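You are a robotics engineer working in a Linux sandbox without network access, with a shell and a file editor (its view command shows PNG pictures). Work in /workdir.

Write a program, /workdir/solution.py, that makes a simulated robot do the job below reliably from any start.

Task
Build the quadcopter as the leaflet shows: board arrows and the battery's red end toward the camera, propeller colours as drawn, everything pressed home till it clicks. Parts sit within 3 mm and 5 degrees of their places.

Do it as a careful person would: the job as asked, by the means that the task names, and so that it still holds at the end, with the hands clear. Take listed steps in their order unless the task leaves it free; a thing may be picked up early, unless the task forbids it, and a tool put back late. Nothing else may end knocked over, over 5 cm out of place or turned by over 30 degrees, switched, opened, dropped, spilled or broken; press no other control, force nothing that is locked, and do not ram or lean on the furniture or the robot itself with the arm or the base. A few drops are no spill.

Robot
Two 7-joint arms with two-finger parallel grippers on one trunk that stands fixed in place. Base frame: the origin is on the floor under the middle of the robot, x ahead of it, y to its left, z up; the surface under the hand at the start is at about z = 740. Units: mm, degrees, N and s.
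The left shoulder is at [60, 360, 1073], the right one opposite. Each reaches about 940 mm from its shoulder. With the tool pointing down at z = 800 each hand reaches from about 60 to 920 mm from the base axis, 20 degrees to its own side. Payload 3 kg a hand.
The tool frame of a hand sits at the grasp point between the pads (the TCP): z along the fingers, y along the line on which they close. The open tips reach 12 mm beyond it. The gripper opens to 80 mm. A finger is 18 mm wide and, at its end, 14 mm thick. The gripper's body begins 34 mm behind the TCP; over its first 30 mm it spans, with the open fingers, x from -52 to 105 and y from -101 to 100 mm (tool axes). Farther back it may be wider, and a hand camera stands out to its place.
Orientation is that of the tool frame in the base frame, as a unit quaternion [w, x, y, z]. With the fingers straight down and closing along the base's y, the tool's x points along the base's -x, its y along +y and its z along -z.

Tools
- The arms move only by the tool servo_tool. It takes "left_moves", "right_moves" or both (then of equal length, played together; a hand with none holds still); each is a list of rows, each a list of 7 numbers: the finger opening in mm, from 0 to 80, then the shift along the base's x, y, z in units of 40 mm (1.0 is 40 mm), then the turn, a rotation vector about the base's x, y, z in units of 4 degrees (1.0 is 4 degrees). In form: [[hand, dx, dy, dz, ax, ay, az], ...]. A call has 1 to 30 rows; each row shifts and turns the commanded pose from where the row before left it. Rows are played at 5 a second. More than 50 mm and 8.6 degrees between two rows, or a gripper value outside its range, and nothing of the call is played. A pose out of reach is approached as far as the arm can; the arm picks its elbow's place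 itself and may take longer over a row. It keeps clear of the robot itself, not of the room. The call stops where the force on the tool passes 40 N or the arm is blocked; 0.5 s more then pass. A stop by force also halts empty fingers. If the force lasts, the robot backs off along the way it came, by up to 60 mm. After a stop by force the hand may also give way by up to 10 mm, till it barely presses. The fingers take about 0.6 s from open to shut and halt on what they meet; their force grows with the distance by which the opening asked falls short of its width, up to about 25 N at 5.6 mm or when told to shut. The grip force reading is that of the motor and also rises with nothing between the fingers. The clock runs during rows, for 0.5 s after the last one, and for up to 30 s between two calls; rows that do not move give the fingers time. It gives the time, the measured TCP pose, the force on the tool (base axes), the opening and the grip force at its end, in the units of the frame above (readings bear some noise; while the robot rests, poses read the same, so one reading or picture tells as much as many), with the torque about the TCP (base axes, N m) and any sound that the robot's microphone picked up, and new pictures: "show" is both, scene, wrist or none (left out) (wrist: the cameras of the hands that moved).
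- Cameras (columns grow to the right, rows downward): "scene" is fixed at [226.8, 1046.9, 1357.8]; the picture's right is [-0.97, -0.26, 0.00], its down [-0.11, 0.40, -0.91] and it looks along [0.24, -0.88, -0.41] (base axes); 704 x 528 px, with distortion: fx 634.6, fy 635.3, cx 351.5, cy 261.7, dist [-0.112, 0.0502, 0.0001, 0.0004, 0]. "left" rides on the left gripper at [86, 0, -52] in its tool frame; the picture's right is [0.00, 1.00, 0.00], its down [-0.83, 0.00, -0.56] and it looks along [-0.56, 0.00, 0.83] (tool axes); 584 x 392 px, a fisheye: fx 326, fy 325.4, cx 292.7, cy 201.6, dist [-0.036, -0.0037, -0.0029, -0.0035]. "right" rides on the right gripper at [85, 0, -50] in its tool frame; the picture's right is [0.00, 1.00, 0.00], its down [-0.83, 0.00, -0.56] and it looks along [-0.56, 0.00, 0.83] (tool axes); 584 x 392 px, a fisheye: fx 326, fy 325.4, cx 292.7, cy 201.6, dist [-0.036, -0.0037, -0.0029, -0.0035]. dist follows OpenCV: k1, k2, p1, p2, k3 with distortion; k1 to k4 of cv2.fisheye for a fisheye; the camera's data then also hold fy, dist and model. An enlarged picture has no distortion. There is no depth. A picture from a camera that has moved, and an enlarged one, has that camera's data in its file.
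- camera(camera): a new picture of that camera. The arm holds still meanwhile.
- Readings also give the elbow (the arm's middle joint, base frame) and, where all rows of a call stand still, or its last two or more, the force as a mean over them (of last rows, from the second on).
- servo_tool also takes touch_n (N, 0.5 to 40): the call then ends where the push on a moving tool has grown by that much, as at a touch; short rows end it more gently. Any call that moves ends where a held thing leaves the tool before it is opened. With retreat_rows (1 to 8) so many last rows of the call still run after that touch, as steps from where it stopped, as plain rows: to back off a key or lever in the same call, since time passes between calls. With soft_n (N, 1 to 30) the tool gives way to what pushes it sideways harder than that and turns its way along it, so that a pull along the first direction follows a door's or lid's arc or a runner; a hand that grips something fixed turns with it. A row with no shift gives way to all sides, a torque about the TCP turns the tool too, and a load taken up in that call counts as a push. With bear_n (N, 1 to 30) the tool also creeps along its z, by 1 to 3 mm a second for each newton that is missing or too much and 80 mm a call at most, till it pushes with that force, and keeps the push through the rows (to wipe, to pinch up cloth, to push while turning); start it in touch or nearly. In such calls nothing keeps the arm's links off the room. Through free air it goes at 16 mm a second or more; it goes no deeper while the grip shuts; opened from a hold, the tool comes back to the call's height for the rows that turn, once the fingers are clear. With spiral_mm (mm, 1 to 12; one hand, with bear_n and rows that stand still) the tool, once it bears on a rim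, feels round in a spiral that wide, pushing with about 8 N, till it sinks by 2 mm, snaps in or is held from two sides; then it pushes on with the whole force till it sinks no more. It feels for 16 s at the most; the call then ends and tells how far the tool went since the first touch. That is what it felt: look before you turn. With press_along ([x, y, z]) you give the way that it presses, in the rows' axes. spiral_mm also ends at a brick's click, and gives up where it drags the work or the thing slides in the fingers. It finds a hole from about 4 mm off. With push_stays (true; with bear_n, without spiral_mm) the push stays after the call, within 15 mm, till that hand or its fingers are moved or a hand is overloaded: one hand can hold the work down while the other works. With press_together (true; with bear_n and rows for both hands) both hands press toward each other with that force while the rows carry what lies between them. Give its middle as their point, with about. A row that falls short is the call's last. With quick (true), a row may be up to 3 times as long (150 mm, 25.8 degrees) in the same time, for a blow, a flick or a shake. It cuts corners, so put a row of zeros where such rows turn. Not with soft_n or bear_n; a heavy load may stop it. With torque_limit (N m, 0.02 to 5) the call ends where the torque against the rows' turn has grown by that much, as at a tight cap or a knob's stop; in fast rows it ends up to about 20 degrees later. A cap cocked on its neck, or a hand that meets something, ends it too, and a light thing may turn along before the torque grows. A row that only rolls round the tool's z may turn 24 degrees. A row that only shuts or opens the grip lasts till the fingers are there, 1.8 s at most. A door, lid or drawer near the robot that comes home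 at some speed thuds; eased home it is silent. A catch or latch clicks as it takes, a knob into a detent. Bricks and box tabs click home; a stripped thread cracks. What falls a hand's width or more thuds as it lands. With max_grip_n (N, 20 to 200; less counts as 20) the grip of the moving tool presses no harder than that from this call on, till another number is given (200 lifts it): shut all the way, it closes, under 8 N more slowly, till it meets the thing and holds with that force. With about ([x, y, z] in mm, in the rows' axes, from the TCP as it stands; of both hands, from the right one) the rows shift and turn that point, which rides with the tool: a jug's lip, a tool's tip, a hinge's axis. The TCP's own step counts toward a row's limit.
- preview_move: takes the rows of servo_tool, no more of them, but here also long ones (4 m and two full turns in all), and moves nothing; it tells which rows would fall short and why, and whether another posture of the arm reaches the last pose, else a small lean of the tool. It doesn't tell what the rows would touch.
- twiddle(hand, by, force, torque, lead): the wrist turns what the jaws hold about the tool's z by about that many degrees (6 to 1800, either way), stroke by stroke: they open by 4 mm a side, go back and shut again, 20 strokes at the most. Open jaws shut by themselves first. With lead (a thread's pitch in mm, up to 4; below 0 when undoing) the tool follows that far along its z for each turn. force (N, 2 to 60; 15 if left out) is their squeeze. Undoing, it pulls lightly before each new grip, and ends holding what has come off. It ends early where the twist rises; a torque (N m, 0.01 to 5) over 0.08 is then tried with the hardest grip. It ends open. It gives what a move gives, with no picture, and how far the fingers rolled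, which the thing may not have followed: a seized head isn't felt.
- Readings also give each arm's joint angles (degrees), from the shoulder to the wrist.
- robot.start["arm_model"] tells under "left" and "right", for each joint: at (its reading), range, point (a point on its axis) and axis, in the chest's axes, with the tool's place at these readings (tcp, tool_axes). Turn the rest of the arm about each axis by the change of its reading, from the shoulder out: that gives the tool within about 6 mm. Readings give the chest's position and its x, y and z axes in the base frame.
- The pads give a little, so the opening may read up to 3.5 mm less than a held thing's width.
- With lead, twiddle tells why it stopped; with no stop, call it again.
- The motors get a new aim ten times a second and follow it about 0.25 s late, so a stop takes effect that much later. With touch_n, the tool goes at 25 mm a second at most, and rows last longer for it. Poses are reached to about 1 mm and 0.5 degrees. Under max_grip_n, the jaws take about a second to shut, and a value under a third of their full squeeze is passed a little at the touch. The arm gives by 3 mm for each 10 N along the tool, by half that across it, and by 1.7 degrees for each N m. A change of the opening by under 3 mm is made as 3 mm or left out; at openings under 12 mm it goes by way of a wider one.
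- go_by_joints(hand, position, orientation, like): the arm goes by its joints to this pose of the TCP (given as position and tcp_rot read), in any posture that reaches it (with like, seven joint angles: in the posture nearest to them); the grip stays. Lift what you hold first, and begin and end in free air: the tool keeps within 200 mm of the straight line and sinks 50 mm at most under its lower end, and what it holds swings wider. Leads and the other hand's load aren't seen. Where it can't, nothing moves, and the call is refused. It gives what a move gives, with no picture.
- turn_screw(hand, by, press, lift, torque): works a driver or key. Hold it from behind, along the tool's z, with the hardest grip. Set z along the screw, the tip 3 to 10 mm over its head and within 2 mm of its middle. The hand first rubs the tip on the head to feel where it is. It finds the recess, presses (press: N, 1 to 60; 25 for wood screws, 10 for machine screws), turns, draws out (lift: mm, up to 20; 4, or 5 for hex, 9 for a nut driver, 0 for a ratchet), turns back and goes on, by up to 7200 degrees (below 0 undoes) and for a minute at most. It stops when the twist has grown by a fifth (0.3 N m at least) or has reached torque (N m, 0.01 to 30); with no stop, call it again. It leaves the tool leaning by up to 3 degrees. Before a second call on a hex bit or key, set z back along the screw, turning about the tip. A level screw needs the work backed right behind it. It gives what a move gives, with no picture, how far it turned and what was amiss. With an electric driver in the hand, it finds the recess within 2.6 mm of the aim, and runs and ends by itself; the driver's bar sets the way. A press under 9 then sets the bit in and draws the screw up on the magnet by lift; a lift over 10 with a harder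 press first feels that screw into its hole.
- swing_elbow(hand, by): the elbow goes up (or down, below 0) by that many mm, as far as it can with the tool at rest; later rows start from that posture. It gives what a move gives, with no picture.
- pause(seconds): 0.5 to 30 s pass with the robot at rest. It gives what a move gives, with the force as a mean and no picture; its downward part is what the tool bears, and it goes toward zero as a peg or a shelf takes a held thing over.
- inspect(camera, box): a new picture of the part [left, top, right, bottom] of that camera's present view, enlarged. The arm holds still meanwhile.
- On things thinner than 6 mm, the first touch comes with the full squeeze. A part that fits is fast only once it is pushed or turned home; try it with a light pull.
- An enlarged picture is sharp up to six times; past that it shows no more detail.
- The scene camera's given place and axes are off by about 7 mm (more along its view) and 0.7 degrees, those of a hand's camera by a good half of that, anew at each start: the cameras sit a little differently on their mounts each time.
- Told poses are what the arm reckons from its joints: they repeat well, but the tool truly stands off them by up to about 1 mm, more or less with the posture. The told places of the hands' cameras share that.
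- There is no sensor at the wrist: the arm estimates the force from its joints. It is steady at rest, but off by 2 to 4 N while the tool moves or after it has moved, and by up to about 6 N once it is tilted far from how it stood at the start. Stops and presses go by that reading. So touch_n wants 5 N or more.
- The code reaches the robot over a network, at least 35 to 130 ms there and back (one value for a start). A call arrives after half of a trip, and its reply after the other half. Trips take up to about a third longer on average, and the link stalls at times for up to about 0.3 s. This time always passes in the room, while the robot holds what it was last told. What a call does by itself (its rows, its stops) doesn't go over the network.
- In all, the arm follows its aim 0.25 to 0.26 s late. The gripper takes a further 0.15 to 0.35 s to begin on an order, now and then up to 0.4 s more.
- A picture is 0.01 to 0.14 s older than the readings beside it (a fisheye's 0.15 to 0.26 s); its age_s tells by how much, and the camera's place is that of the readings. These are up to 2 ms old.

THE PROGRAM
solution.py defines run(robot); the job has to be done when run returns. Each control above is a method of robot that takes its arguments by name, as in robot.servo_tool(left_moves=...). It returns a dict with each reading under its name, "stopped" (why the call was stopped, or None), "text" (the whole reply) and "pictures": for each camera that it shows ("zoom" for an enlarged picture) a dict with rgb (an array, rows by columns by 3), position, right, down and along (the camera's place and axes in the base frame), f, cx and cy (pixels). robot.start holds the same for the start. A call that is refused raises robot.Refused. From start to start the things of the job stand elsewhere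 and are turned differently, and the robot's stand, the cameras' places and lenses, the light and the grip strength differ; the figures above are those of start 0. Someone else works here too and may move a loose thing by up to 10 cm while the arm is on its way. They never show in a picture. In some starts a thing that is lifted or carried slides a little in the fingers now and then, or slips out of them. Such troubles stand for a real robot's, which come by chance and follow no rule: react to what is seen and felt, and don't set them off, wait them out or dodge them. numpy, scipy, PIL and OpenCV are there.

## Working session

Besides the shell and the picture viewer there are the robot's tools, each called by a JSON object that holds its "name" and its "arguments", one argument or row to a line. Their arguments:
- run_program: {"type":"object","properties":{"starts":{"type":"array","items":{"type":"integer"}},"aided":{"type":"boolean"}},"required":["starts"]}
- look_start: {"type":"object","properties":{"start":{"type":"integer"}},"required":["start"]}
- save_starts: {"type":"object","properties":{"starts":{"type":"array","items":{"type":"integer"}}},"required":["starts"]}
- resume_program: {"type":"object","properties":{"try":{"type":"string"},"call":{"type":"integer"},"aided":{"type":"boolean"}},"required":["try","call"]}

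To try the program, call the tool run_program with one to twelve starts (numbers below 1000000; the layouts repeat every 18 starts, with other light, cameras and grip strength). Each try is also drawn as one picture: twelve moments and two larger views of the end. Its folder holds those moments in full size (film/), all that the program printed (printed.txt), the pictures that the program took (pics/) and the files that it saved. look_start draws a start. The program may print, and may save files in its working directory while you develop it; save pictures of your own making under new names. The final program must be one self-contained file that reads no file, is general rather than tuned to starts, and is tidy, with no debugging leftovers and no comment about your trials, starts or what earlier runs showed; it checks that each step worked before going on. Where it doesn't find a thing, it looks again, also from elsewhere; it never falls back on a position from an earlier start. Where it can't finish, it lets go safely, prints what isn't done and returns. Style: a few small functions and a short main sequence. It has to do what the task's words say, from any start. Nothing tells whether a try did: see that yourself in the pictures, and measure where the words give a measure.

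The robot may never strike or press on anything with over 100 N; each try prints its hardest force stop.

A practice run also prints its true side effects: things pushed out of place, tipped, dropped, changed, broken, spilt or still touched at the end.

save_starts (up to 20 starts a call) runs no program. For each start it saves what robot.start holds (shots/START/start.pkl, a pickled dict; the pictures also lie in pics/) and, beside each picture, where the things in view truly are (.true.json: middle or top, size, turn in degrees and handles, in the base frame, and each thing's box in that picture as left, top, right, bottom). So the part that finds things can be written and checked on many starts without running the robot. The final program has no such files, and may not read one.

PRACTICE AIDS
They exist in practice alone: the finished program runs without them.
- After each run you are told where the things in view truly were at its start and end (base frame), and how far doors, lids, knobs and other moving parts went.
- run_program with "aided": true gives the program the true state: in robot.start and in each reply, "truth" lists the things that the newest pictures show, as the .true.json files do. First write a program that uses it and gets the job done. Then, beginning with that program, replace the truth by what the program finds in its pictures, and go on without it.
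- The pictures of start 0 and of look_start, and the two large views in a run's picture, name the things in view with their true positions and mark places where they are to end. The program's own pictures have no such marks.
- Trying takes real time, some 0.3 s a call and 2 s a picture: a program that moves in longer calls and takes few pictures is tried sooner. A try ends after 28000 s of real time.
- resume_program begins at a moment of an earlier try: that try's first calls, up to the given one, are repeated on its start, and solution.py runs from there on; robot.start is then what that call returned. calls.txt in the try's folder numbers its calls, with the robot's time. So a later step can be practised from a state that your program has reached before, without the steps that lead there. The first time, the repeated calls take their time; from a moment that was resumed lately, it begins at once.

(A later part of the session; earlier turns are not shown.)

View /workdir/pics/v.png

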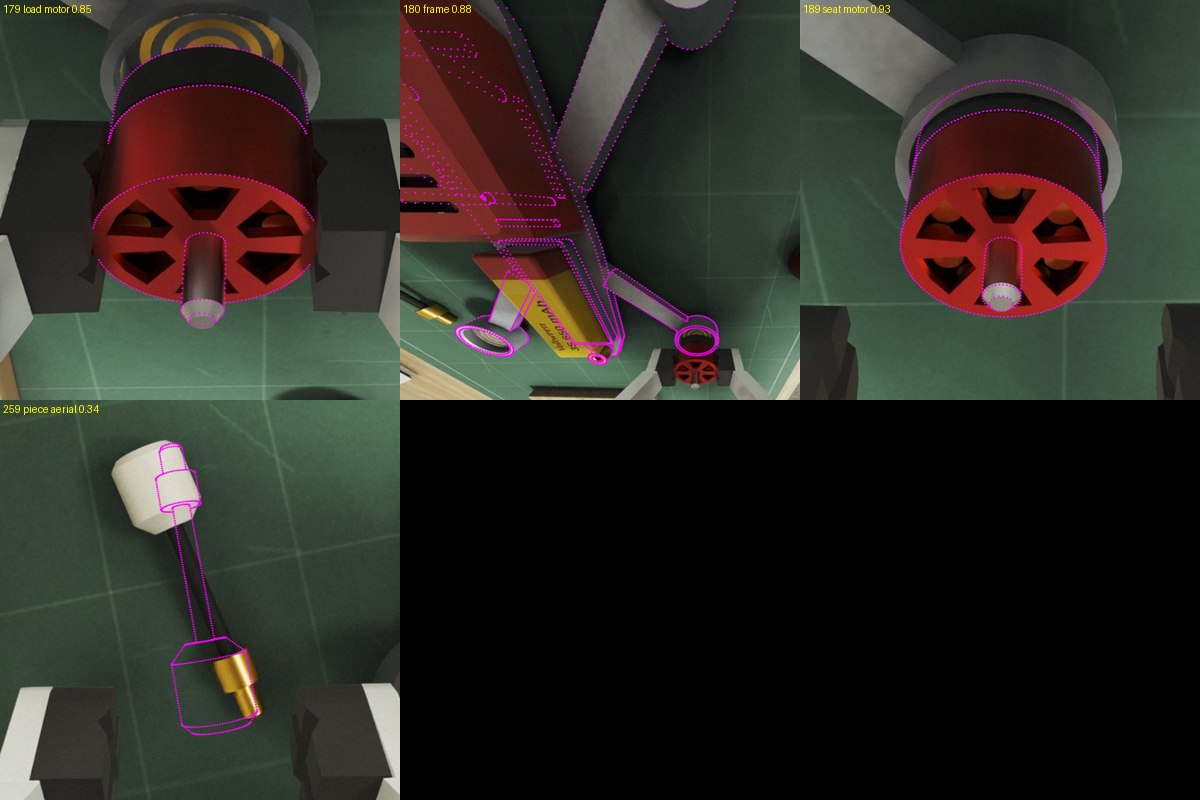

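```bash
cd /workdir/dev && wc -l *.py && cat p0_head.py p1_geometry.py p2_models.py
```

```text
   25 b1.py
    9 b2.py
   52 b3.py
   24 b4.py
   39 ba.py
   18 c1.py
   17 core.py
   45 devlog.py
   11 e1.py
   21 e2.py
   27 e3.py
   26 e4.py
   39 e5.py
   26 e6.py
   24 e7.py
   38 e8.py
   43 fake.py
   25 kin.py
    8 lg.py
   15 map0.py
   17 mont.py
   31 ortho.py
   15 p0_head.py
  127 p1_geometry.py
  104 p2_models.py
  139 p3_vision.py
  193 p4_arm.py
   93 p5_room.py
  117 p6_plan.py
  214 p7_skills.py
    7 show.py
   10 t1.py
   16 t2.py
   11 t3.py
   51 xlib.py
 1677 total
"""Builds the quadcopter of the leaflet with two arms.

Every part has a small 3D model whose edges are fitted to the pictures of the hand cameras: on the table
before the grasp, in the fingers over its place, and on the frame afterwards.  Lengths are in mm, angles in
degrees, and poses are 4 x 4 matrices in the base frame unless a name says otherwise.
"""
import itertools
from functools import reduce

import cv2
import numpy as np
from scipy.optimize import least_squares
from scipy.spatial import ConvexHull
from scipy.spatial.transform import Rotation


# ---------------------------------------------------------------- poses and shapes

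def pose(x=0.0, y=0.0, z=0.0, yaw=0.0, pitch=0.0, roll=0.0):
    T = np.eye(4)
    T[:3, :3] = Rotation.from_euler("ZYX", [yaw, pitch, roll], degrees=True).as_matrix()
    T[:3, 3] = x, y, z
    return T


def shift(vector):
    T = np.eye(4)
    T[:3, 3] = vector
    return T


def twist(step):
    """The pose of a shift (mm) and a rotation vector (radians)."""
    T = np.eye(4)
    T[:3, :3], T[:3, 3] = cv2.Rodrigues(np.array(step[3:6], float))[0], step[:3]
    return T


def untwist(T):
    return np.r_[T[:3, 3], Rotation.from_matrix(T[:3, :3]).as_rotvec()]


inv = np.linalg.inv


def apply(T, points):
    return np.asarray(points, float) @ T[:3, :3].T + T[:3, 3]


def unit(v):
    return v / (np.linalg.norm(v, axis=-1, keepdims=True) + 1e-12)


def heading(vector):
    return np.degrees(np.arctan2(vector[1], vector[0]))


def angle(a, b):
    return np.degrees(np.arccos(np.clip(np.sum(unit(a) * unit(b), -1), -1, 1)))


def ring(radius, z, x=0.0, y=0.0, corners=32):
    a = np.linspace(0, 2 * np.pi, corners, endpoint=False)
    return np.c_[x + radius * np.cos(a), y + radius * np.sin(a), np.full(corners, z)]


def outline(length, width, z, x=0.0, y=0.0, corner=0.0):
    """A level rectangle, its corners rounded."""
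    points = []
    for quarter, (sx, sy) in enumerate([(1, 1), (-1, 1), (-1, -1), (1, -1)]):
        for a in (quarter + np.linspace(0, 1, 5 if corner else 1)) * np.pi / 2:
            points.append([x + sx * (length / 2 - corner) + corner * np.cos(a),
                           y + sy * (width / 2 - corner) + corner * np.sin(a), z])
    return np.array(points)


def mirrored(half, z):
    """A level polygon from its half on the +y side."""
    return np.array([(x, y, z) for x, y in half] + [(x, -y, z) for x, y in half[::-1] if y])


def prism(base, top):
    return np.r_[base, base * [1, 1, 0] + [0, 0, top]]


def lathe(profile, x=0.0, y=0.0, corners=32):
    return np.vstack([ring(radius, z, x, y, corners) for radius, z in profile])


def pillow(length, width, height, fillet):
    """A box with rounded edges that stands on z = 0."""
    arc = [(fillet * np.sin(a), fillet * (1 - np.cos(a))) for a in np.radians([1, 22, 45, 68, 90])]
    return np.vstack([outline(length - 2 * (fillet - r), width - 2 * (fillet - r), z, corner=r)
                      for r, rise in arc for z in (rise, height - rise)])


class Shape:
    """Convex solids and lines drawn on their upper faces, as points along the edges that a camera may see."""

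    def __init__(self, solids, lines=(), step=1.0):
        self.solids, self.lines, self.hulls, edges = solids, list(lines), [], []
        for corners in solids:
            hull = ConvexHull(corners)
            self.hulls.append(np.unique(hull.equations.round(4), axis=0))
            face, k = np.nonzero(hull.neighbors > np.arange(len(hull.simplices))[:, None])
            ends = corners[hull.simplices[face[:, None], (k[:, None] + [1, 2]) % 3]]
            normals = np.stack([hull.equations[face, :3], hull.equations[hull.neighbors[face, k], :3]], 1)
            edges.append(np.concatenate([ends, normals], 1)[angle(normals[:, 0], normals[:, 1]) > 1])
        for line in lines:
            up = np.tile([0.0, 0.0, 1.0], (len(line), 1))
            edges.append(np.stack([line, np.roll(line, 1, 0), up, up], 1))
        a, b, n1, n2 = np.concatenate(edges).transpose(1, 0, 2)
        length = np.linalg.norm(b - a, axis=1)
        count = np.ceil(length / step).astype(int)
        edge = np.repeat(np.arange(len(a)), count)
        share = np.concatenate([(np.arange(n) + 0.5) / n for n in count])
        self.points = a[edge] + (b - a)[edge] * share[:, None]
        self.tangents, self.n1, self.n2 = unit(b - a)[edge], n1[edge], n2[edge]
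        self.weights = (length / np.maximum(count, 1))[edge]
        bend = angle(self.n1, self.n2)
        self.crease = (bend > 27) | (bend < 0.5)
        self.corners = np.vstack([*solids, *lines])
        self.middle = (self.corners.min(0) + self.corners.max(0)) / 2
        self.radius = np.linalg.norm(self.corners - self.middle, axis=1).max()

    def hides(self, points, eye):
        """Which of the points lie behind a solid as seen from the eye (all in the shape's own frame)."""
        rays = unit(eye - points)
        hidden = np.zeros(len(points), bool)
        for planes in self.hulls:
            slope = rays @ planes[:, :3].T + 1e-9
            reach = -(points @ planes[:, :3].T + planes[:, 3] + 0.05) / slope
            enter = np.where(slope < 0, reach, 0).max(1)
            hidden |= np.maximum(enter, 0) < np.where(slope > 0, reach, np.inf).min(1)
        return hidden

    def visible(self, eye):
        rays = unit(eye - self.points)
        a, b = np.sum(rays * self.n1, 1), np.sum(rays * self.n2, 1)
        found = np.nonzero((a * b < 0) | (self.crease & (a > 0) & (b > 0)))[0]
        return found[~self.hides(self.points[found], eye)]


# ---------------------------------------------------------------- the kit (x forward, z up from the underside)

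TABLE = 740.0
DECK = 16.0
CUPS = [(75, 82), (75, -82), (-75, -82), (-75, 82)]
CORNERS = list(itertools.product((-15.25, 15.25), repeat=2))


def frame_shape():
    solids = [prism(mirrored([(88, 13), (60, 27), (-6, 27), (-80, 18), (-100, 8)], 10), DECK),
              prism(outline(75.9, 31.9, DECK, -39.5, corner=1.5), 22),
              prism(outline(21.7, 24.7, DECK, 76, corner=1.5), 21), prism(ring(7, DECK, -91), 26)]
    lines = [outline(72.3, 28.3, 22, -39.5), outline(18.15, 21.15, 21, 76), ring(4.2, 26, -91)]
    for x, y in CUPS:
        strut = apply(pose(x, y, yaw=np.degrees(np.arctan2(y, x))), prism(outline(59, 13.1, 10, -45.5), DECK))
        solids += [prism(ring(17.1, 10, x, y), 22), strut]
        lines.append(ring(15, 22, x, y))
    solids += [lathe([(1.5, DECK), (1.5, 39.5), (0.5, 41)], 30 + x, y, 16) for x, y in CORNERS]
    for side in (1, -1):
        solids += [prism(outline(27.7, 1.7, DECK, 30, side * 21.6), 18.6),
                   prism(outline(2.8, 27.7, DECK, 30 + side * 24.05), 18.6)]
    return Shape(solids, lines, 2.0)


def board_shape():
    solids = [prism(outline(38, 38, 4.15, corner=3.7), 5.8), prism(outline(18, 15, 5.8), 8.3)]
    solids += [prism(outline(18, 5.8, 1, y=y), 8.8) for y in (16.1, -16.1)]
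    solids += [prism(ring(3.7, 0, x, y, 24), 10) for x, y in CORNERS]
    arrow = mirrored([(8.6, 0), (-0.1, 6.45), (-0.1, 2.1), (-8.1, 2.1)], 8.3)
    return Shape(solids, [ring(1.7, 10, x, y, 16) for x, y in CORNERS] + [arrow], 0.8)


def camera_shape():
    lens = apply(pose(z=14, pitch=90), lathe([(5.4, 8), (6.5, 12.2), (6.5, 19.1)]))
    return Shape([pillow(16, 19, 22, 1.1), lens], [], 0.6)


def battery_shape():
    return Shape([pillow(70, 26.1, 21, 1.9)], [np.array([[23.7, -11, 21], [23.7, 11, 21]])], 0.8)


def canopy_shape():
    shell = np.r_[prism(outline(57, 51, 0, corner=4.1), 26), outline(51, 45, 31, corner=5)]
    return Shape([shell], [outline(2.75, 25.75, 31, 6 * k, corner=1.35) for k in range(-3, 4)], 0.8)


def motor_shape():
    return Shape([prism(ring(14, 0), 7), prism(ring(14, 7), 20), lathe([(2.5, 20), (2.5, 28), (1.5, 29)], corners=16)],
                 [], 0.6)


def aerial_shape():
    return Shape([lathe([(2.4, 0), (3, 1), (3, 8)]), prism(ring(5.1, 8), 16.1), prism(ring(2.2, 16.1), 50),
                  lathe([(5, 50), (9.05, 54), (9.05, 68.1), (7, 70.2)])], [], 0.6)


def propeller_shape(hand):
    radii = [8, 12, 17, 23, 29, 35, 41, 46, 50.7]
    upper = [radii, [4.7, 6.5, 8.05, 8.9, 8.5, 7, 4.35, 1.4, -2], [7, 7.7, 8.15, 8.25, 7.8, 7.1, 6.35, 5.75, 5]]
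    lower = [radii, [-4.5, -6.3, -7.95, -9.25, -9.65, -9.3, -8.25, -7.1, -4.5], [2.4, 1.8, 1.3, 1.1, 1.4, 2.1, 2.95, 3.65, 4.1]]
    blade = np.r_[np.transpose(upper), np.transpose(lower)[::-1]] * [1, hand, 1]
    return Shape([prism(ring(7.53, 0), 9)], [ring(2.5, 9, corners=16), blade, blade * [-1, -1, 1]], 0.7)


def pad_shape(opening):
    return Shape([prism(outline(18, 14, -12, y=side * (opening / 2 + 7)), 6) for side in (1, -1)]
                 + [np.r_[outline(19, 8, 6, y=side * (opening / 2 + 12)), outline(22, 27, 23, y=side * (opening / 2 + 13)),
                          outline(22, 27, 36, y=side * (opening / 2 + 13))] for side in (1, -1)], step=50)


FRAME = frame_shape()


class Kind:
    """A kind of part.  holds: (point, line of closing, width, least height of the finger tips) for putting it in;
    spare: more of them, good for moving it on the table; entry: how far over its seat it first meets something;
    turns: the yaws that look alike."""

    def __init__(self, name, shape, holds, spare, entry, turns=(0,)):
        self.name, self.shape, self.holds, self.spare, self.entry, self.turns = name, shape, holds, spare, entry, turns


def across(yaws, width, tip, x=0):
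    return [((x, 0, 0), pose(yaw=yaw)[:3, 1], width, tip) for yaw in yaws]


ROUND = range(0, 360, 20)
GREEN = Kind("green board", board_shape(), across([0], 38, 3.4), across([90], 38, 1.2), 25)
PURPLE = Kind("purple board", board_shape(), across([0], 38, 1.5), across([90], 38, 1.2), 15)
CAMERA = Kind("camera", camera_shape(), across([0], 19, 6.8), across([90], 27, 3, 5.5), 5)
BATTERY = Kind("battery", battery_shape(), across([0], 26, 7.8), across([90], 70, 3), 6)
CANOPY = Kind("canopy", canopy_shape(), across([0], 51, 7.8), across([90], 57, 5), 25, (0, 180))
MOTOR = Kind("motor", motor_shape(), across(range(0, 180, 20), 28, 7.8), [], 6, ROUND)
AERIAL = Kind("aerial", aerial_shape(), [((0, 0, 61), (0, 1, 0), 18, 1.5)],
              [((0, 0, 35), (0, 0, 1), 70, 1), ((0, 0, 40), (0, 1, 0), 4.4, 1)], 8, ROUND)
ORANGE, BLUE = (Kind(colour + " propeller", propeller_shape(hand), across([0, -9, 9], 15, 1.4), [], 9, (0, 180))
                for colour, hand in (("orange", 1), ("blue", -1)))

# The leaflet: each step lists (kind, seat on the frame).
STEPS = [[(GREEN, pose(30, 0, DECK))], [(PURPLE, pose(30, 0, DECK + 10))], [(CAMERA, pose(76, 0, DECK))],
         [(BATTERY, pose(-39.5, 0, DECK))], [(CANOPY, pose(30, 0, DECK))],
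         [(MOTOR, pose(x, y, DECK)) for x, y in CUPS], [(AERIAL, pose(-91, 0, 18))],
         [(kind, pose(x, y, DECK + 20)) for kind, (x, y) in zip([ORANGE, BLUE] * 2, CUPS)]]
```

```bash
cd /workdir/dev && cat p3_vision.py p4_arm.py
```

```text
# ---------------------------------------------------------------- pictures and fitting shapes to them

class View:
    """A picture with its lens, the camera's pose, and the (shape, pose) pairs known to stand in the way."""

    def __init__(self, rgb, lens, T, blockers=()):
        self.rgb, self.lens, self.T, self.blockers = rgb, lens, T, list(blockers)
        self.eye = T[:3, 3]

    def project(self, points):
        q, lens = (np.asarray(points, float) - self.eye) @ self.T[:3, :3], self.lens
        if lens.get("model") == "fisheye":
            off_axis = np.hypot(q[..., :1], q[..., 1:2]) + 1e-9
            theta = np.minimum(np.arctan2(off_axis, q[..., 2:]), 1.25)
            flat = q[..., :2] / off_axis * theta * np.polyval([*lens["dist"][::-1], 1], theta ** 2)
        else:
            flat = q[..., :2] / np.maximum(q[..., 2:], 1e-3)
        return flat * [lens["f"], lens.get("fy", lens["f"])] + [lens["cx"], lens["cy"]]

    def inside(self, pixels, margin=2):
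        return np.all((pixels >= margin) & (pixels < np.array(self.rgb.shape[1::-1]) - margin - 1), axis=-1)

    def scale(self, point):
        """Pixels per mm at a point."""
        across = unit(np.cross(point - self.eye, self.T[:3, 1]))
        return np.linalg.norm(self.project(point + across) - self.project(point))

    def sample(self, points, blur=0.0):
        pixels = self.project(points).astype(np.float32)
        rgb = cv2.GaussianBlur(self.rgb, (0, 0), blur) if blur > 0.3 else self.rgb
        return cv2.remap(rgb, pixels[..., 0], pixels[..., 1], cv2.INTER_LINEAR, borderMode=cv2.BORDER_REPLICATE)

    def hidden(self, points):
        hidden = ~self.inside(self.project(points))
        for shape, T in self.blockers:
            hidden |= shape.hides(apply(inv(T), points), apply(inv(T), self.eye))
        return hidden

    def edges(self, shape, T):
        """The shape's edge points that show here: places, pixels, normals in the picture and weights."""
        found = shape.visible(apply(inv(T), self.eye))
        found = found[~self.hidden(apply(T, shape.points[found]))]
        points, tangents = apply(T, shape.points[found]), shape.tangents[found] @ T[:3, :3].T
        pixels = self.project(points)
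        along = unit(self.project(points + 0.1 * tangents) - pixels)
        seen_length = np.linalg.norm(np.cross(tangents, unit(points - self.eye)), axis=1)
        return points, pixels, along[:, ::-1] * [-1, 1], shape.weights[found] * seen_length


def tones(rgb, blur):
    """Colours on a scale on which dark things have as much contrast as light ones."""
    return np.log(cv2.GaussianBlur(rgb.astype(np.float32), (0, 0), blur) + 30)


def edge_offsets(image, pixels, normals, span):
    """How far along each normal the best edge lies (pixels), and how strong it is (0 to 1)."""
    step = max(0.5, span / 10)
    offsets = np.arange(-np.ceil(span / step) - 2, np.ceil(span / step) + 3) * step
    grid = (pixels[:, None] + offsets[:, None] * normals[:, None]).astype(np.float32)
    profile = cv2.remap(image, grid[..., 0], grid[..., 1], cv2.INTER_CUBIC, borderMode=cv2.BORDER_REPLICATE)
    slope = np.linalg.norm(profile[:, 2:] - profile[:, :-2], axis=2) / step / 2
    before, here, after = slope[:, :-2], slope[:, 1:-1], slope[:, 2:]
    strength = np.where((here > before) & (here >= after), here ** 2 / (here ** 2 + 0.035 ** 2), 0)
    best = np.argmax(strength * np.sqrt(here) * np.exp(-2 * (offsets[2:-2] / span) ** 2), 1)
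    a, b, c, strength = (v[np.arange(len(best)), best] for v in (before, here, after, strength))
    return offsets[2:-2][best] + step * np.clip((a - c) / (2 * (a - 2 * b + c) - 1e-9), -1, 1), strength


def refine(views, shape, start, slack, spans=(2.0, 1.2, 0.7, 0.4)):
    """Fits a shape's pose to the edges in the views.  slack tells how far it may be from the start (mm along
    and degrees about its own axes).  Gives the pose and the share of the shape's edges that were found."""
    T, stiffness = start, np.diag(1 / np.r_[slack[:3], np.radians(slack[3:])] ** 2)
    for span in spans:
        reach = [max(span * view.scale(apply(T, shape.middle)), 1.5) for view in views]
        images = [tones(view.rgb, max(0.7, r / 6)) for view, r in zip(views, reach)]
        for _ in range(2):
            rows, hits, total = [], 0.0, 1e-9
            for view, image, r in zip(views, images, reach):
                points, pixels, normals, weights = view.edges(shape, T)
                if len(points) < 10:
                    continue
                offsets, strength = edge_offsets(image, pixels, normals, r)
                nudged = [apply(T @ twist(1e-3 * e) @ inv(T), points) for e in np.eye(6)]
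                slopes = np.stack([np.sum((view.project(p) - pixels) * normals, 1) for p in nudged], 1) * 1e3
                rows.append(np.c_[slopes / r, offsets / r, weights * strength])
                hits += np.sum(weights * strength * (np.abs(offsets) < 0.6 * r))
                total += weights.sum()
            if not rows:
                return T, 0.0
            slopes, offsets, weights = np.split(np.vstack(rows), [6, 7], axis=1)
            step = np.zeros(6)
            for width in (1.0, 0.7, 0.5, 0.5):
                weighted = (slopes * weights / (1 + ((offsets - slopes @ step[:, None]) / width) ** 2) ** 2).T
                step = np.linalg.solve(weighted @ slopes + stiffness,
                                       weighted @ offsets[:, 0] - stiffness @ untwist(inv(start) @ T))
            T = T @ twist(step)
    return T, hits / total


def edge_field(view, centre, size, detail):
    """A small undistorted view aimed at a point, and the direction of the edges in it (as doubled angles)."""
    half, distance = int(size * detail) + 4, np.linalg.norm(centre - view.eye)
    along = unit(centre - view.eye)
    right = unit(np.cross(view.T[:3, 1], along))
    T = np.eye(4)
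    T[:3] = np.c_[right, np.cross(along, right), along, view.eye]
    grid = np.stack(np.meshgrid(*[np.arange(-half, half + 1) / detail] * 2), -1)
    rgb = view.sample(centre + grid @ T[:3, :2].T, blur=0.4 * view.scale(centre) / detail)
    image = tones(rgb, 0.8)
    dx, dy = (cv2.Sobel(image, cv2.CV_32F, *order) / 8 for order in ((1, 0), (0, 1)))
    xx, yy, xy = (np.sum(product, 2) for product in (dx * dx, dy * dy, dx * dy))
    field = np.dstack([xx - yy, 2 * xy]) / (xx + yy + 0.08 ** 2)[..., None]
    return View(rgb, dict(f=detail * distance, cx=half, cy=half), T), field.astype(np.float32)


def search(view, shape, guesses, reach, detail=2.0, level=True):
    """Slides each guessed pose by up to reach mm (level, or else across the line of sight) to where its edges
    match the picture best.  Gives (score, pose) pairs, the best first."""
    centres = np.array([apply(T, shape.middle) for T in guesses])
    centre = centres.mean(0)
    size = 1.15 * shape.radius + np.linalg.norm(centres - centre, axis=1).max() + reach
    aimed, field = edge_field(view, centre, size, detail)
    margin, found = int(np.ceil(reach * detail)), []
    for T, middle in zip(guesses, centres):
        points, pixels, normals, weights = view.edges(shape, T)
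        if len(points) < 10:
            continue
        cells = np.clip(np.round(aimed.project(points)).astype(int) - margin, 0, len(field) - 2 * margin - 1)
        turn = np.arctan2(*(aimed.T[:3, 0] @ view.T[:3, :2])[::-1])
        doubled = 2 * (np.arctan2(normals[:, 1], normals[:, 0]) - turn)
        template = np.zeros((len(field) - 2 * margin,) * 2 + (2,), np.float32)
        np.add.at(template, (cells[:, 1], cells[:, 0]), weights[:, None] * np.c_[np.cos(doubled), np.sin(doubled)])
        _, score, _, best = cv2.minMaxLoc(cv2.matchTemplate(field, template, cv2.TM_CCORR))
        ray = middle + aimed.T[:3, :2] @ (np.array(best) - margin) / detail - view.eye
        spot = view.eye + (ray * (middle[2] - view.eye[2]) / ray[2] if level else ray)
        found.append((score / weights.sum(), pose(*(spot - middle)) @ T))
    return sorted(found, key=lambda match: -match[0])



# ---------------------------------------------------------------- the arms

TOOL = pose(pitch=180)    # A hand's pose is that of its TCP with z up the fingers and x away from the camera.


def camera_pose(picture):
    T = shift(picture["position"])
    T[:3, :3] = Rotation.from_matrix(np.c_[picture["right"], picture["down"], picture["along"]]).as_matrix()
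    return T


class Linkage:
    """The geometry of an arm: what it can reach, and how its joints follow the hand."""

    def __init__(self, start, side):
        model, chest = start["arm_model"][side], np.array(start["chest position"])
        self.sign, self.zero, self.range = 1 if side == "left" else -1, np.array(model["at"]), np.array(model["range"])
        self.pivots, self.axes = model["point"] + chest, unit(np.array(model["axis"]))
        self.tcp = shift(model["tcp"] + chest)
        self.tcp[:3, :3] = np.transpose(model["tool_axes"])
        self.shoulder = self.pivots[0]
        self.upper, self.fore = np.linalg.norm(self.pivots[[3, 4]] - self.pivots[[0, 3]], axis=1)

    def posture(self, T):
        """With the elbow up: the reach to spare, the wrist's bend and roll, and the places of wrist and elbow."""
        up = T[:3, 2]
        knuckle = T[:3, 3] + 207 * up
        forearm = unit((knuckle - self.shoulder) * [1, 1, 0])
        for _ in range(5):
            out = unit(forearm - up * (forearm @ up))
            wrist = knuckle - 88 * out
            span = np.linalg.norm(wrist - self.shoulder)
            ahead = (wrist - self.shoulder) / span
            over = unit([0, 0, 1] - ahead * ahead[2])
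            dip = np.arccos(min((self.fore ** 2 + span ** 2 - self.upper ** 2) / (2 * self.fore * span), 1))
            forearm = ahead * np.cos(dip + 0.211) - over * np.sin(dip + 0.211)
        elbow = wrist - self.fore * (ahead * np.cos(dip) - over * np.sin(dip))
        bend = angle(forearm, -up) * np.sign(out[:2] @ ahead[:2])
        roll = self.sign * np.degrees(np.arctan2(np.cross(out, T[:3, 0]) @ up, out @ T[:3, 0]))
        return self.upper + self.fore - span, bend, (roll + 225) % 360 - 225, wrist, elbow

    def ease(self, T):
        """How far the pose is inside the arm's limits; below 0 it is out of bounds."""
        spare, bend, roll, _, _ = self.posture(T)
        return min(spare - 2, 470 - spare, 3 * min(bend - 11, 150 - bend, 111 - roll, roll + 201))

    def coordinates(self, T):
        """x, y, z, yaw, pitch and roll, the yaw counted the way round that the wrist can go."""
        yaw, pitch, roll = Rotation.from_matrix(T[:3, :3]).as_euler("ZYX", degrees=True)
        _, _, turn, wrist, _ = self.posture(T)
        near = heading(wrist - self.shoulder) + self.sign * turn
        return np.array([*T[:3, 3], near + (yaw - near + 180) % 360 - 180, pitch, roll])

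    def between(self, a, b, stride, turn=7.0):
        a, b = self.coordinates(a), self.coordinates(b)
        count = int(max(np.linalg.norm((b - a)[:3]) / stride, np.abs(b - a)[3:].sum() / turn)) + 1
        return [pose(*(a + (b - a) * k / count)) for k in range(1, count + 1)]

    def skeleton(self, joints):
        """The hand's pose, the elbow's place and the Jacobian (m, radians) at these joint angles."""
        T, pivots, axes = np.eye(4), [], []
        for pivot, axis, turn in zip(self.pivots, self.axes, np.radians(joints - self.zero)):
            pivots.append(apply(T, pivot))
            axes.append(T[:3, :3] @ axis)
            T = T @ shift(pivot) @ twist([0, 0, 0, *axis * turn]) @ shift(-pivot)
        T = T @ self.tcp @ TOOL
        return T, pivots[3], np.c_[np.cross(axes, T[:3, 3] - pivots) / 1000, axes].T

    def follow(self, joints, goal, swing=0.0):
        """The joint angles after a short step to a pose, and after a swing of the elbow by a few degrees."""
        for wish in (swing, 0):
            T, _, jacobian = self.skeleton(joints)
            free = np.radians([0, 0, wish, 0, 0, 0, 0])
            error = np.r_[(goal - T)[:3, 3] / 1000, untwist(goal @ inv(T))[3:]] - jacobian @ free
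            step = free + jacobian.T @ np.linalg.solve(jacobian @ jacobian.T + 1e-4 * np.eye(6), error)
            joints = np.clip(joints + np.degrees(step), *self.range.T)
        return joints

    def safe_steps(self, joints, path, room):
        """How many of the poses it can follow before the elbow strays, or passes the room that it has to its
        side, or a joint nears its stop."""
        for count, T in enumerate(path):
            joints = self.follow(joints, T)
            elbow = self.skeleton(joints)[1]
            if (self.sign * elbow[1] > room or np.linalg.norm(elbow - self.posture(T)[4]) > 170
                    or np.min((joints[:, None] - self.range) * [1, -1]) < 1.5):
                return count
        return len(path)

    def swings(self, joints, T):
        """Series of postures that swing the elbow farther and farther while the hand stays at its pose."""
        for swing in (-8, 8):
            series = [joints]
            for _ in range(9):
                series = series + [reduce(lambda q, _: self.follow(q, T, swing), range(3), series[-1])]
                yield series[1:]


class Arm(Linkage):
    """One arm of the robot: where it is, where it was told to be, and its camera."""

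    def __init__(self, robot, side):
        super().__init__(robot.start, side)
        self.robot, self.side, self.sounds = robot, side, ""
        self.read(robot.start)
        self.aim, self.opening, self.strained, self.room = self.T, 80.0, False, 410.0
        self.lens = {key: value for key, value in robot.start["pictures"][side].items() if key != "rgb"}
        self.mount, self.correction = inv(self.T) @ camera_pose(self.lens), np.eye(4)

    def read(self, reply):
        self.T = shift(reply[self.side + "_position"])
        self.T[:3, :3] = Rotation.from_quat(np.roll(reply[self.side + "_tcp_rot"], -1)).as_matrix() @ TOOL[:3, :3]
        self.width, self.joints = reply[self.side + "_grip_width"], np.array(reply[self.side + "_joint angles"])
        self.force = np.array(reply[self.side + "_wrist_force"])  #dev
        self.sounds += str(reply.get("heard") or "")

    def play(self, path, opening=None, **limits):
        """Goes through the poses, one row each.  Tells whether nothing stopped it."""
        self.opening = self.opening if opening is None else min(float(opening), 80.0)
        for first in range(0, len(path), 30):
            poses = [self.aim] + path[first:first + 30]
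            rows = [[self.opening, *((b - a)[:3, 3] / 40).tolist(), *(np.degrees(untwist(b @ inv(a))[3:]) / 4).tolist()]
                    for a, b in zip(poses, poses[1:])]
            reply = self.robot.servo_tool(**{self.side + "_moves": rows}, **limits)
            self.read(reply)
            miss, moved = untwist(inv(poses[-1]) @ self.T), np.any(np.abs(rows)[:, 1:] > 1e-6)
            tell(self, reply, miss, limits)  #dev
            if reply["stopped"] or "bear_n" in limits:
                self.aim, self.strained = self.T, "bear_n" in limits
                return False
            trust = 0 if limits or not moved else 1 if self.strained else 0.35
            self.aim, self.strained = poses[-1] @ twist(trust * miss), self.strained and not moved
        return True

    def move(self, *goals, stride=40.0, **options):
        """Goes through the poses in straight lines, and comes to rest."""
        path = [self.aim]
        for goal in goals:
            path += self.between(path[-1], goal, stride)
        return self.play(path[1:] + path[-1:], **options)

    def settle(self, goal):
        """Goes to a pose nearby, and once more while it stands off sideways."""
        for _ in range(3):
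            if not self.move(goal, stride=15, **({"touch_n": 9} if goal[2, 3] < self.T[2, 3] - 3 else {})):
                return False
            if np.linalg.norm((self.T - goal)[:2, 3]) < 0.5:
                break
        return True

    def grip(self, opening):
        self.move(opening=opening)

    def bear(self, force, **options):
        """Presses straight down."""
        self.play([self.aim] * 7, bear_n=force, press_along=[0, 0, -1], **options)

    def swing(self, series):
        """Swings the elbow through a series of postures."""
        position, turn = self.T[:3, 3].tolist(), np.roll(Rotation.from_matrix((self.T @ TOOL)[:3, :3]).as_quat(), 1).tolist()
        try:
            for joints in series[::-2][::-1]:
                self.read(self.robot.go_by_joints(hand=self.side, position=position, orientation=turn, like=joints.tolist()))
                trace("swing", self.side, joints, self.joints, self.T[:3, 3] - position)  #dev
        except self.robot.Refused as refusal:
            trace("swing refused", refusal)  #dev
            self.read(self.robot.swing_elbow(hand=self.side, by=300))
        self.aim = self.T

    def view(self, blockers=()):
        """The camera's view as it stands, without a picture."""
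        return View(np.zeros((392, 584, 3), np.uint8), self.lens, self.T @ self.mount @ self.correction, blockers)

    def picture(self, points=None, blockers=()):
        """A new picture; with points, enlarged to show just them."""
        if points is None:
            picture = self.robot.camera(camera=self.side)["pictures"][self.side]
        else:
            pixels = np.clip(self.view().project(points), 0, [584, 392])
            middle = np.clip((pixels.min(0) + pixels.max(0)) / 2, 35, [549, 357])
            half = np.maximum(np.ptp(pixels, axis=0) / 2, 35)
            box = np.r_[np.maximum(middle - half, 0), np.minimum(middle + half, [584, 392])]
            picture = self.robot.inspect(camera=self.side, box=[int(v) for v in box])["pictures"]["zoom"]
        told = camera_pose(picture)
        self.T = told @ inv(self.mount)
        return View(picture["rgb"], picture, told @ self.correction, [(pad_shape(self.width), self.T), *blockers])

    def facing(self, point, yaw, pitch, distance):
        """The pose from which the camera looks straight at a point."""
        T = pose(yaw=yaw, pitch=pitch)
        return shift(point - apply(T @ self.mount, [0, 0, distance])) @ T
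```

```bash
cd /workdir/dev && cat p5_room.py p6_plan.py
```

```text
# ---------------------------------------------------------------- keeping clear of things

def sheet(x, y, z, step=4.0):
    """Points on a box given by its (low, high) ranges: its underside and its four sides."""
    axes = [np.linspace(low, high, int((high - low) / step) + 2) for low, high in (x, y, z)]
    grid = np.stack(np.meshgrid(*axes), -1).reshape(-1, 3)
    return grid[np.isin(grid[:, 0], x) | np.isin(grid[:, 1], y) | (grid[:, 2] == z[0])]


FINGER = np.vstack([sheet((-9, 9), (0, 15), (-9, 6), 3), sheet((-6.5, 6.5), (0, 15), (-12, -11), 3),
                    sheet((-11, 11), (4, 22), (8, 14)), sheet((-12, 12), (0, 29), (20, 30))])
BODY = np.vstack([sheet((-22, 22), (-104, 104), (31, 40), 8), sheet((-34, 34), (-106, 106), (55, 110), 14),
                  sheet((24, 55), (-17, 17), (38, 78), 8), sheet((-92, -72), (-17, 17), (31, 40), 8),
                  sheet((-108, -30), (-17, 17), (46, 76), 8), sheet((-50, 50), (-85, 85), (110, 160), 25),
                  sheet((-55, 55), (-55, 55), (160, 290), 28)])
PLAY = 11    # how much wider than a part the fingers open
JOINT = lathe([(35, -50), (55, -28), (62, 0)], corners=10)


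def hand_points(opening):
    finger = FINGER + [0, opening / 2, 0]
    return np.vstack([finger, finger * [1, -1, 1], BODY])


def arm_points(arm, T, *riders):
    """Points on the forearm, and those that ride on the hand, for a pose of the hand."""
    wrist, elbow = arm.posture(T)[3:]
    return np.vstack([apply(T, np.vstack(riders))] + [JOINT + wrist + (elbow - wrist) * k for k in (0, 0.2, 0.4)])


class Relief:
    """The height of whatever stands on the table, in cells of 1 mm."""
    CORNER, SIZE = np.array([150, -900]), (1100, 1700)

    def __init__(self, ground, solids):
        heights = np.full(self.SIZE, TABLE, np.float32)
        for solid in sorted(solids, key=lambda solid: solid[:, 2].max()):
            footprint = cv2.convexHull(np.round(solid[:, 1::-1] - self.CORNER[::-1]).astype(np.int32))
            cv2.fillConvexPoly(heights, footprint, float(solid[:, 2].max()))
        heights = np.maximum(heights, ground)
        self.heights = {margin: cv2.dilate(heights, np.ones((2 * margin + 1,) * 2, np.uint8)) for margin in (1, 6)}
        self.costs = {}

    def clearance(self, points, margin=1):
        """How far the points could sink before one of them comes within the margin of something."""
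        cells = np.clip(np.round(points[:, :2] - self.CORNER).astype(int), 0, np.array(self.SIZE) - 1)
        return np.min(points[:, 2] - self.heights[margin][cells[:, 0], cells[:, 1]])

    def cost(self, arm, T, width):
        """How awkward a pose of the hand round something so wide is; infinite where the arm can't take it."""
        key = arm.side, width, *np.round(T[:3] * [50, 50, 50, 2]).ravel()
        if key not in self.costs:
            self.costs[key], ease = np.inf, min(arm.ease(T), arm.ease(pose(z=50) @ T))
            points = arm_points(arm, T, hand_points(width), hand_points(min(width + PLAY, 80))) if ease > 0 else None
            if ease > 0 and self.clearance(points) > 0.2:
                self.costs[key] = (lean_cost(T) + max(0, 30 - ease) + 12 * (self.clearance(points, 6) < 0.2)
                                   + 0.04 * abs(arm.posture(T)[2] + 45))
        return self.costs[key]


def lean_cost(T):
    return 0.03 * np.degrees(np.arccos(min(T[2, 2], 1))) ** 2


def solids_at(shape, T):
    return [apply(T, solid) for solid in shape.solids + shape.lines]


class Piece:
    """A loose part and where it lies."""

    def __init__(self, kind, T):
        self.kind, self.T = kind, T


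class Bench:
    """What is known of the table: the frame with the parts in it, the loose pieces, and what else stands there."""

    def __init__(self, arms):
        self.arms, self.frame, self.built, self.fitted = arms, None, FRAME, []
        self.loose, self.held, self.pegs, self.ground = [], None, [], TABLE

    def fit(self, kind, seat):
        self.fitted.append((kind, seat))
        self.built = Shape(self.built.solids + [apply(seat, solid) for solid in kind.shape.solids],
                           self.built.lines + [apply(seat, line) for line in kind.shape.lines], 1.5)

    def relief(self, without=None):
        solids = solids_at(self.built, self.frame) + self.pegs
        for piece in self.loose:
            solids += solids_at(piece.kind.shape, piece.T) if piece is not without else []
        return Relief(self.ground, solids)


# ---------------------------------------------------------------- planning grasps and ways

TILTS = (0, 12, -12, 21, -21, -27, 32, 40)


class Grasp:
    """An arm's hold on a piece: the hand's pose in the piece's own frame (G), and the width between the pads."""

    def __init__(self, arm, piece, G, width):
        self.arm, self.piece, self.G, self.width = arm, piece, G, width

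    def cost(self, relief, T):
        return relief.cost(self.arm, T @ self.G, self.width)

    def load(self):
        """The piece's corners in the hand's frame."""
        return apply(inv(self.G), self.piece.kind.shape.points)


def grasps(arms, piece, holds):
    """The ways to take a piece by these holds, the upright ones first."""
    floor = apply(piece.T, piece.kind.shape.corners)[:, 2].min()
    for tilt, (point, line, width, tip), flip in itertools.product(TILTS, holds, (0, 180)):
        line, pad, a = piece.T[:3, :3] @ line, apply(piece.T, point), np.radians(abs(tilt))
        if abs(line[2]) < 0.2:
            pad[2] = max(pad[2], floor + tip + 9 * (np.cos(a) + np.sin(a)))
            hand = pose(*pad, np.degrees(np.arctan2(-line[0], line[1])) + flip, tilt) @ pose(z=3)
            yield from (Grasp(arm, piece, inv(piece.T) @ hand, width) for arm in arms)


def best_turn(relief, grasp, frame, seat):
    """The cost and the seat, turned the way that suits the hand best."""
    seats = [seat @ pose(yaw=turn) for turn in grasp.piece.kind.turns]
    return min(((grasp.cost(relief, frame @ turned), turned) for turned in seats), key=lambda option: option[0])


def plan_direct(bench, piece, seat):
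    """The cheapest (cost, grasp, seat) that brings a piece to its seat in one go."""
    relief, best = bench.relief(piece), (np.inf, None, None)
    for grasp in grasps(bench.arms, piece, piece.kind.holds):
        if lean_cost(piece.T @ grasp.G) < best[0] and grasp.cost(relief, piece.T) < best[0]:
            cost, turned = best_turn(relief, grasp, bench.frame, seat)
            best = min(best, (cost + grasp.cost(relief, piece.T), grasp, turned), key=lambda option: option[0])
    return best


def free_spots(relief, radius):
    """Bare places on the table, those that both hands reach best first."""
    spots = sorted(itertools.product(range(380, 700, 35), range(-315, 320, 35)), key=lambda s: np.hypot(s[0] - 480, s[1]))
    disc = np.vstack([ring(r, TABLE + 1) for r in np.linspace(0, radius, 9)])
    return [spot for spot in spots if relief.clearance(disc + [*spot, 0], 6) > 0]


def plan_relay(bench, piece, seat):
    """The cheapest (cost, grasp, pose) that puts a piece down where it can then be taken for its seat."""
    relief, kind, best = bench.relief(piece), piece.kind, (np.inf, None, None)

    def cheapest(options):
        return sorted((option for option in options if option[0] < np.inf), key=lambda option: option[0])[:10]

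    firsts = cheapest((grasp.cost(relief, piece.T) + extra, grasp) for holds, extra in ((kind.holds, 0), (kind.spare, 25))
                      for grasp in grasps(bench.arms, piece, holds))
    seconds = cheapest((best_turn(relief, grasp, bench.frame, seat)[0], grasp) for grasp in grasps(bench.arms, piece, kind.holds))
    middle, floor = apply(piece.T, kind.shape.middle), apply(piece.T, kind.shape.corners)[:, 2].min()
    for count, spot in enumerate(free_spots(relief, kind.shape.radius + 18) if firsts and seconds else []):
        for yaw in range(0, 360, 30):
            T = pose(*spot, TABLE, yaw) @ pose(*-middle[:2], -floor) @ piece.T
            onward = min(cost + grasp.cost(relief, T) for cost, grasp in seconds) + 20
            if onward < best[0]:
                best = min(best, *((onward + cost + grasp.cost(relief, T), grasp, T) for cost, grasp in firsts),
                           key=lambda option: option[0])
        if count > 3 and best[0] < np.inf:
            break
    return best


def way_over(arm, relief, stops, riders, gap):
    """Poses in short steps through the stops, raised where need be to stay the gap over everything."""
    path = stops[:1] + [T for a, b in zip(stops, stops[1:]) for T in arm.between(a, b, 11, 2.8)]
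    clouds = [arm_points(arm, T, *riders) for T in path]
    room = np.array([max(relief.clearance(cloud, 6), relief.clearance(cloud) - 50) for cloud in clouds])
    room = np.minimum(room, [cloud[:, 2].min() - TABLE - 24 for cloud in clouds])
    level, index = np.array([T[2, 3] for T in path]), np.arange(len(path))
    apart = np.maximum(np.abs(index - index[:, None]) - 2, 0)
    heights = np.max(np.minimum(level + np.maximum(gap - room, 0), 1200) - 9 * apart, 1)
    return [shift([0, 0, max(0, high - low)]) @ T for T, high, low in zip(path, heights, level)]


def walk(arm, path, opening):
    """Follows a path in free air, and swings the elbow back first where it would stray too far."""
    for _ in range(4):
        count = arm.safe_steps(arm.joints, path, arm.room)
        if count == len(path):
            break
        if not arm.play(path[:max(count - 4, 0)], opening):
            return False
        path = path[max(count - 4, 0):]
        series = max(arm.swings(arm.joints, arm.aim), key=lambda series: (
            arm.safe_steps(series[-1], [arm.aim] + path, arm.room - 10), -abs(series[-1][2])))
        trace("walk", arm.side, count, len(path), len(series), desc(arm.aim), arm.joints, series[-1])  #dev
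        arm.swing(series)
    return arm.play(path, opening)


def travel(arm, relief, goal, load=None, opening=None):
    """Brings the hand to a pose in free air, low with a load.  Tells whether nothing stopped it."""
    riders = [hand_points(max(arm.width, opening or 0))] + ([] if load is None else [load])
    gap, pace, ways = (25, 3, []) if load is None else (12, 2, [])
    for pull in (0, 0.3, 0.6):
        inner = [pose(*pull * ([440, 60 * arm.sign] - T[:2, 3])) @ T for T in (arm.aim, goal) if pull]
        path = way_over(arm, relief, [arm.aim, *inner, goal], riders, gap)
        ways.append((max(T[2, 3] for T in path) + 80 * pull - 20 * min(0, *map(arm.ease, path)), path))
    path = min(ways, key=lambda way: way[0])[1]
    path = arm.between(arm.aim, path[0], 11 * pace) + path[pace::pace] + path[-1:] + arm.between(path[-1], goal, 11 * pace)
    return walk(arm, path + [goal], opening)
```

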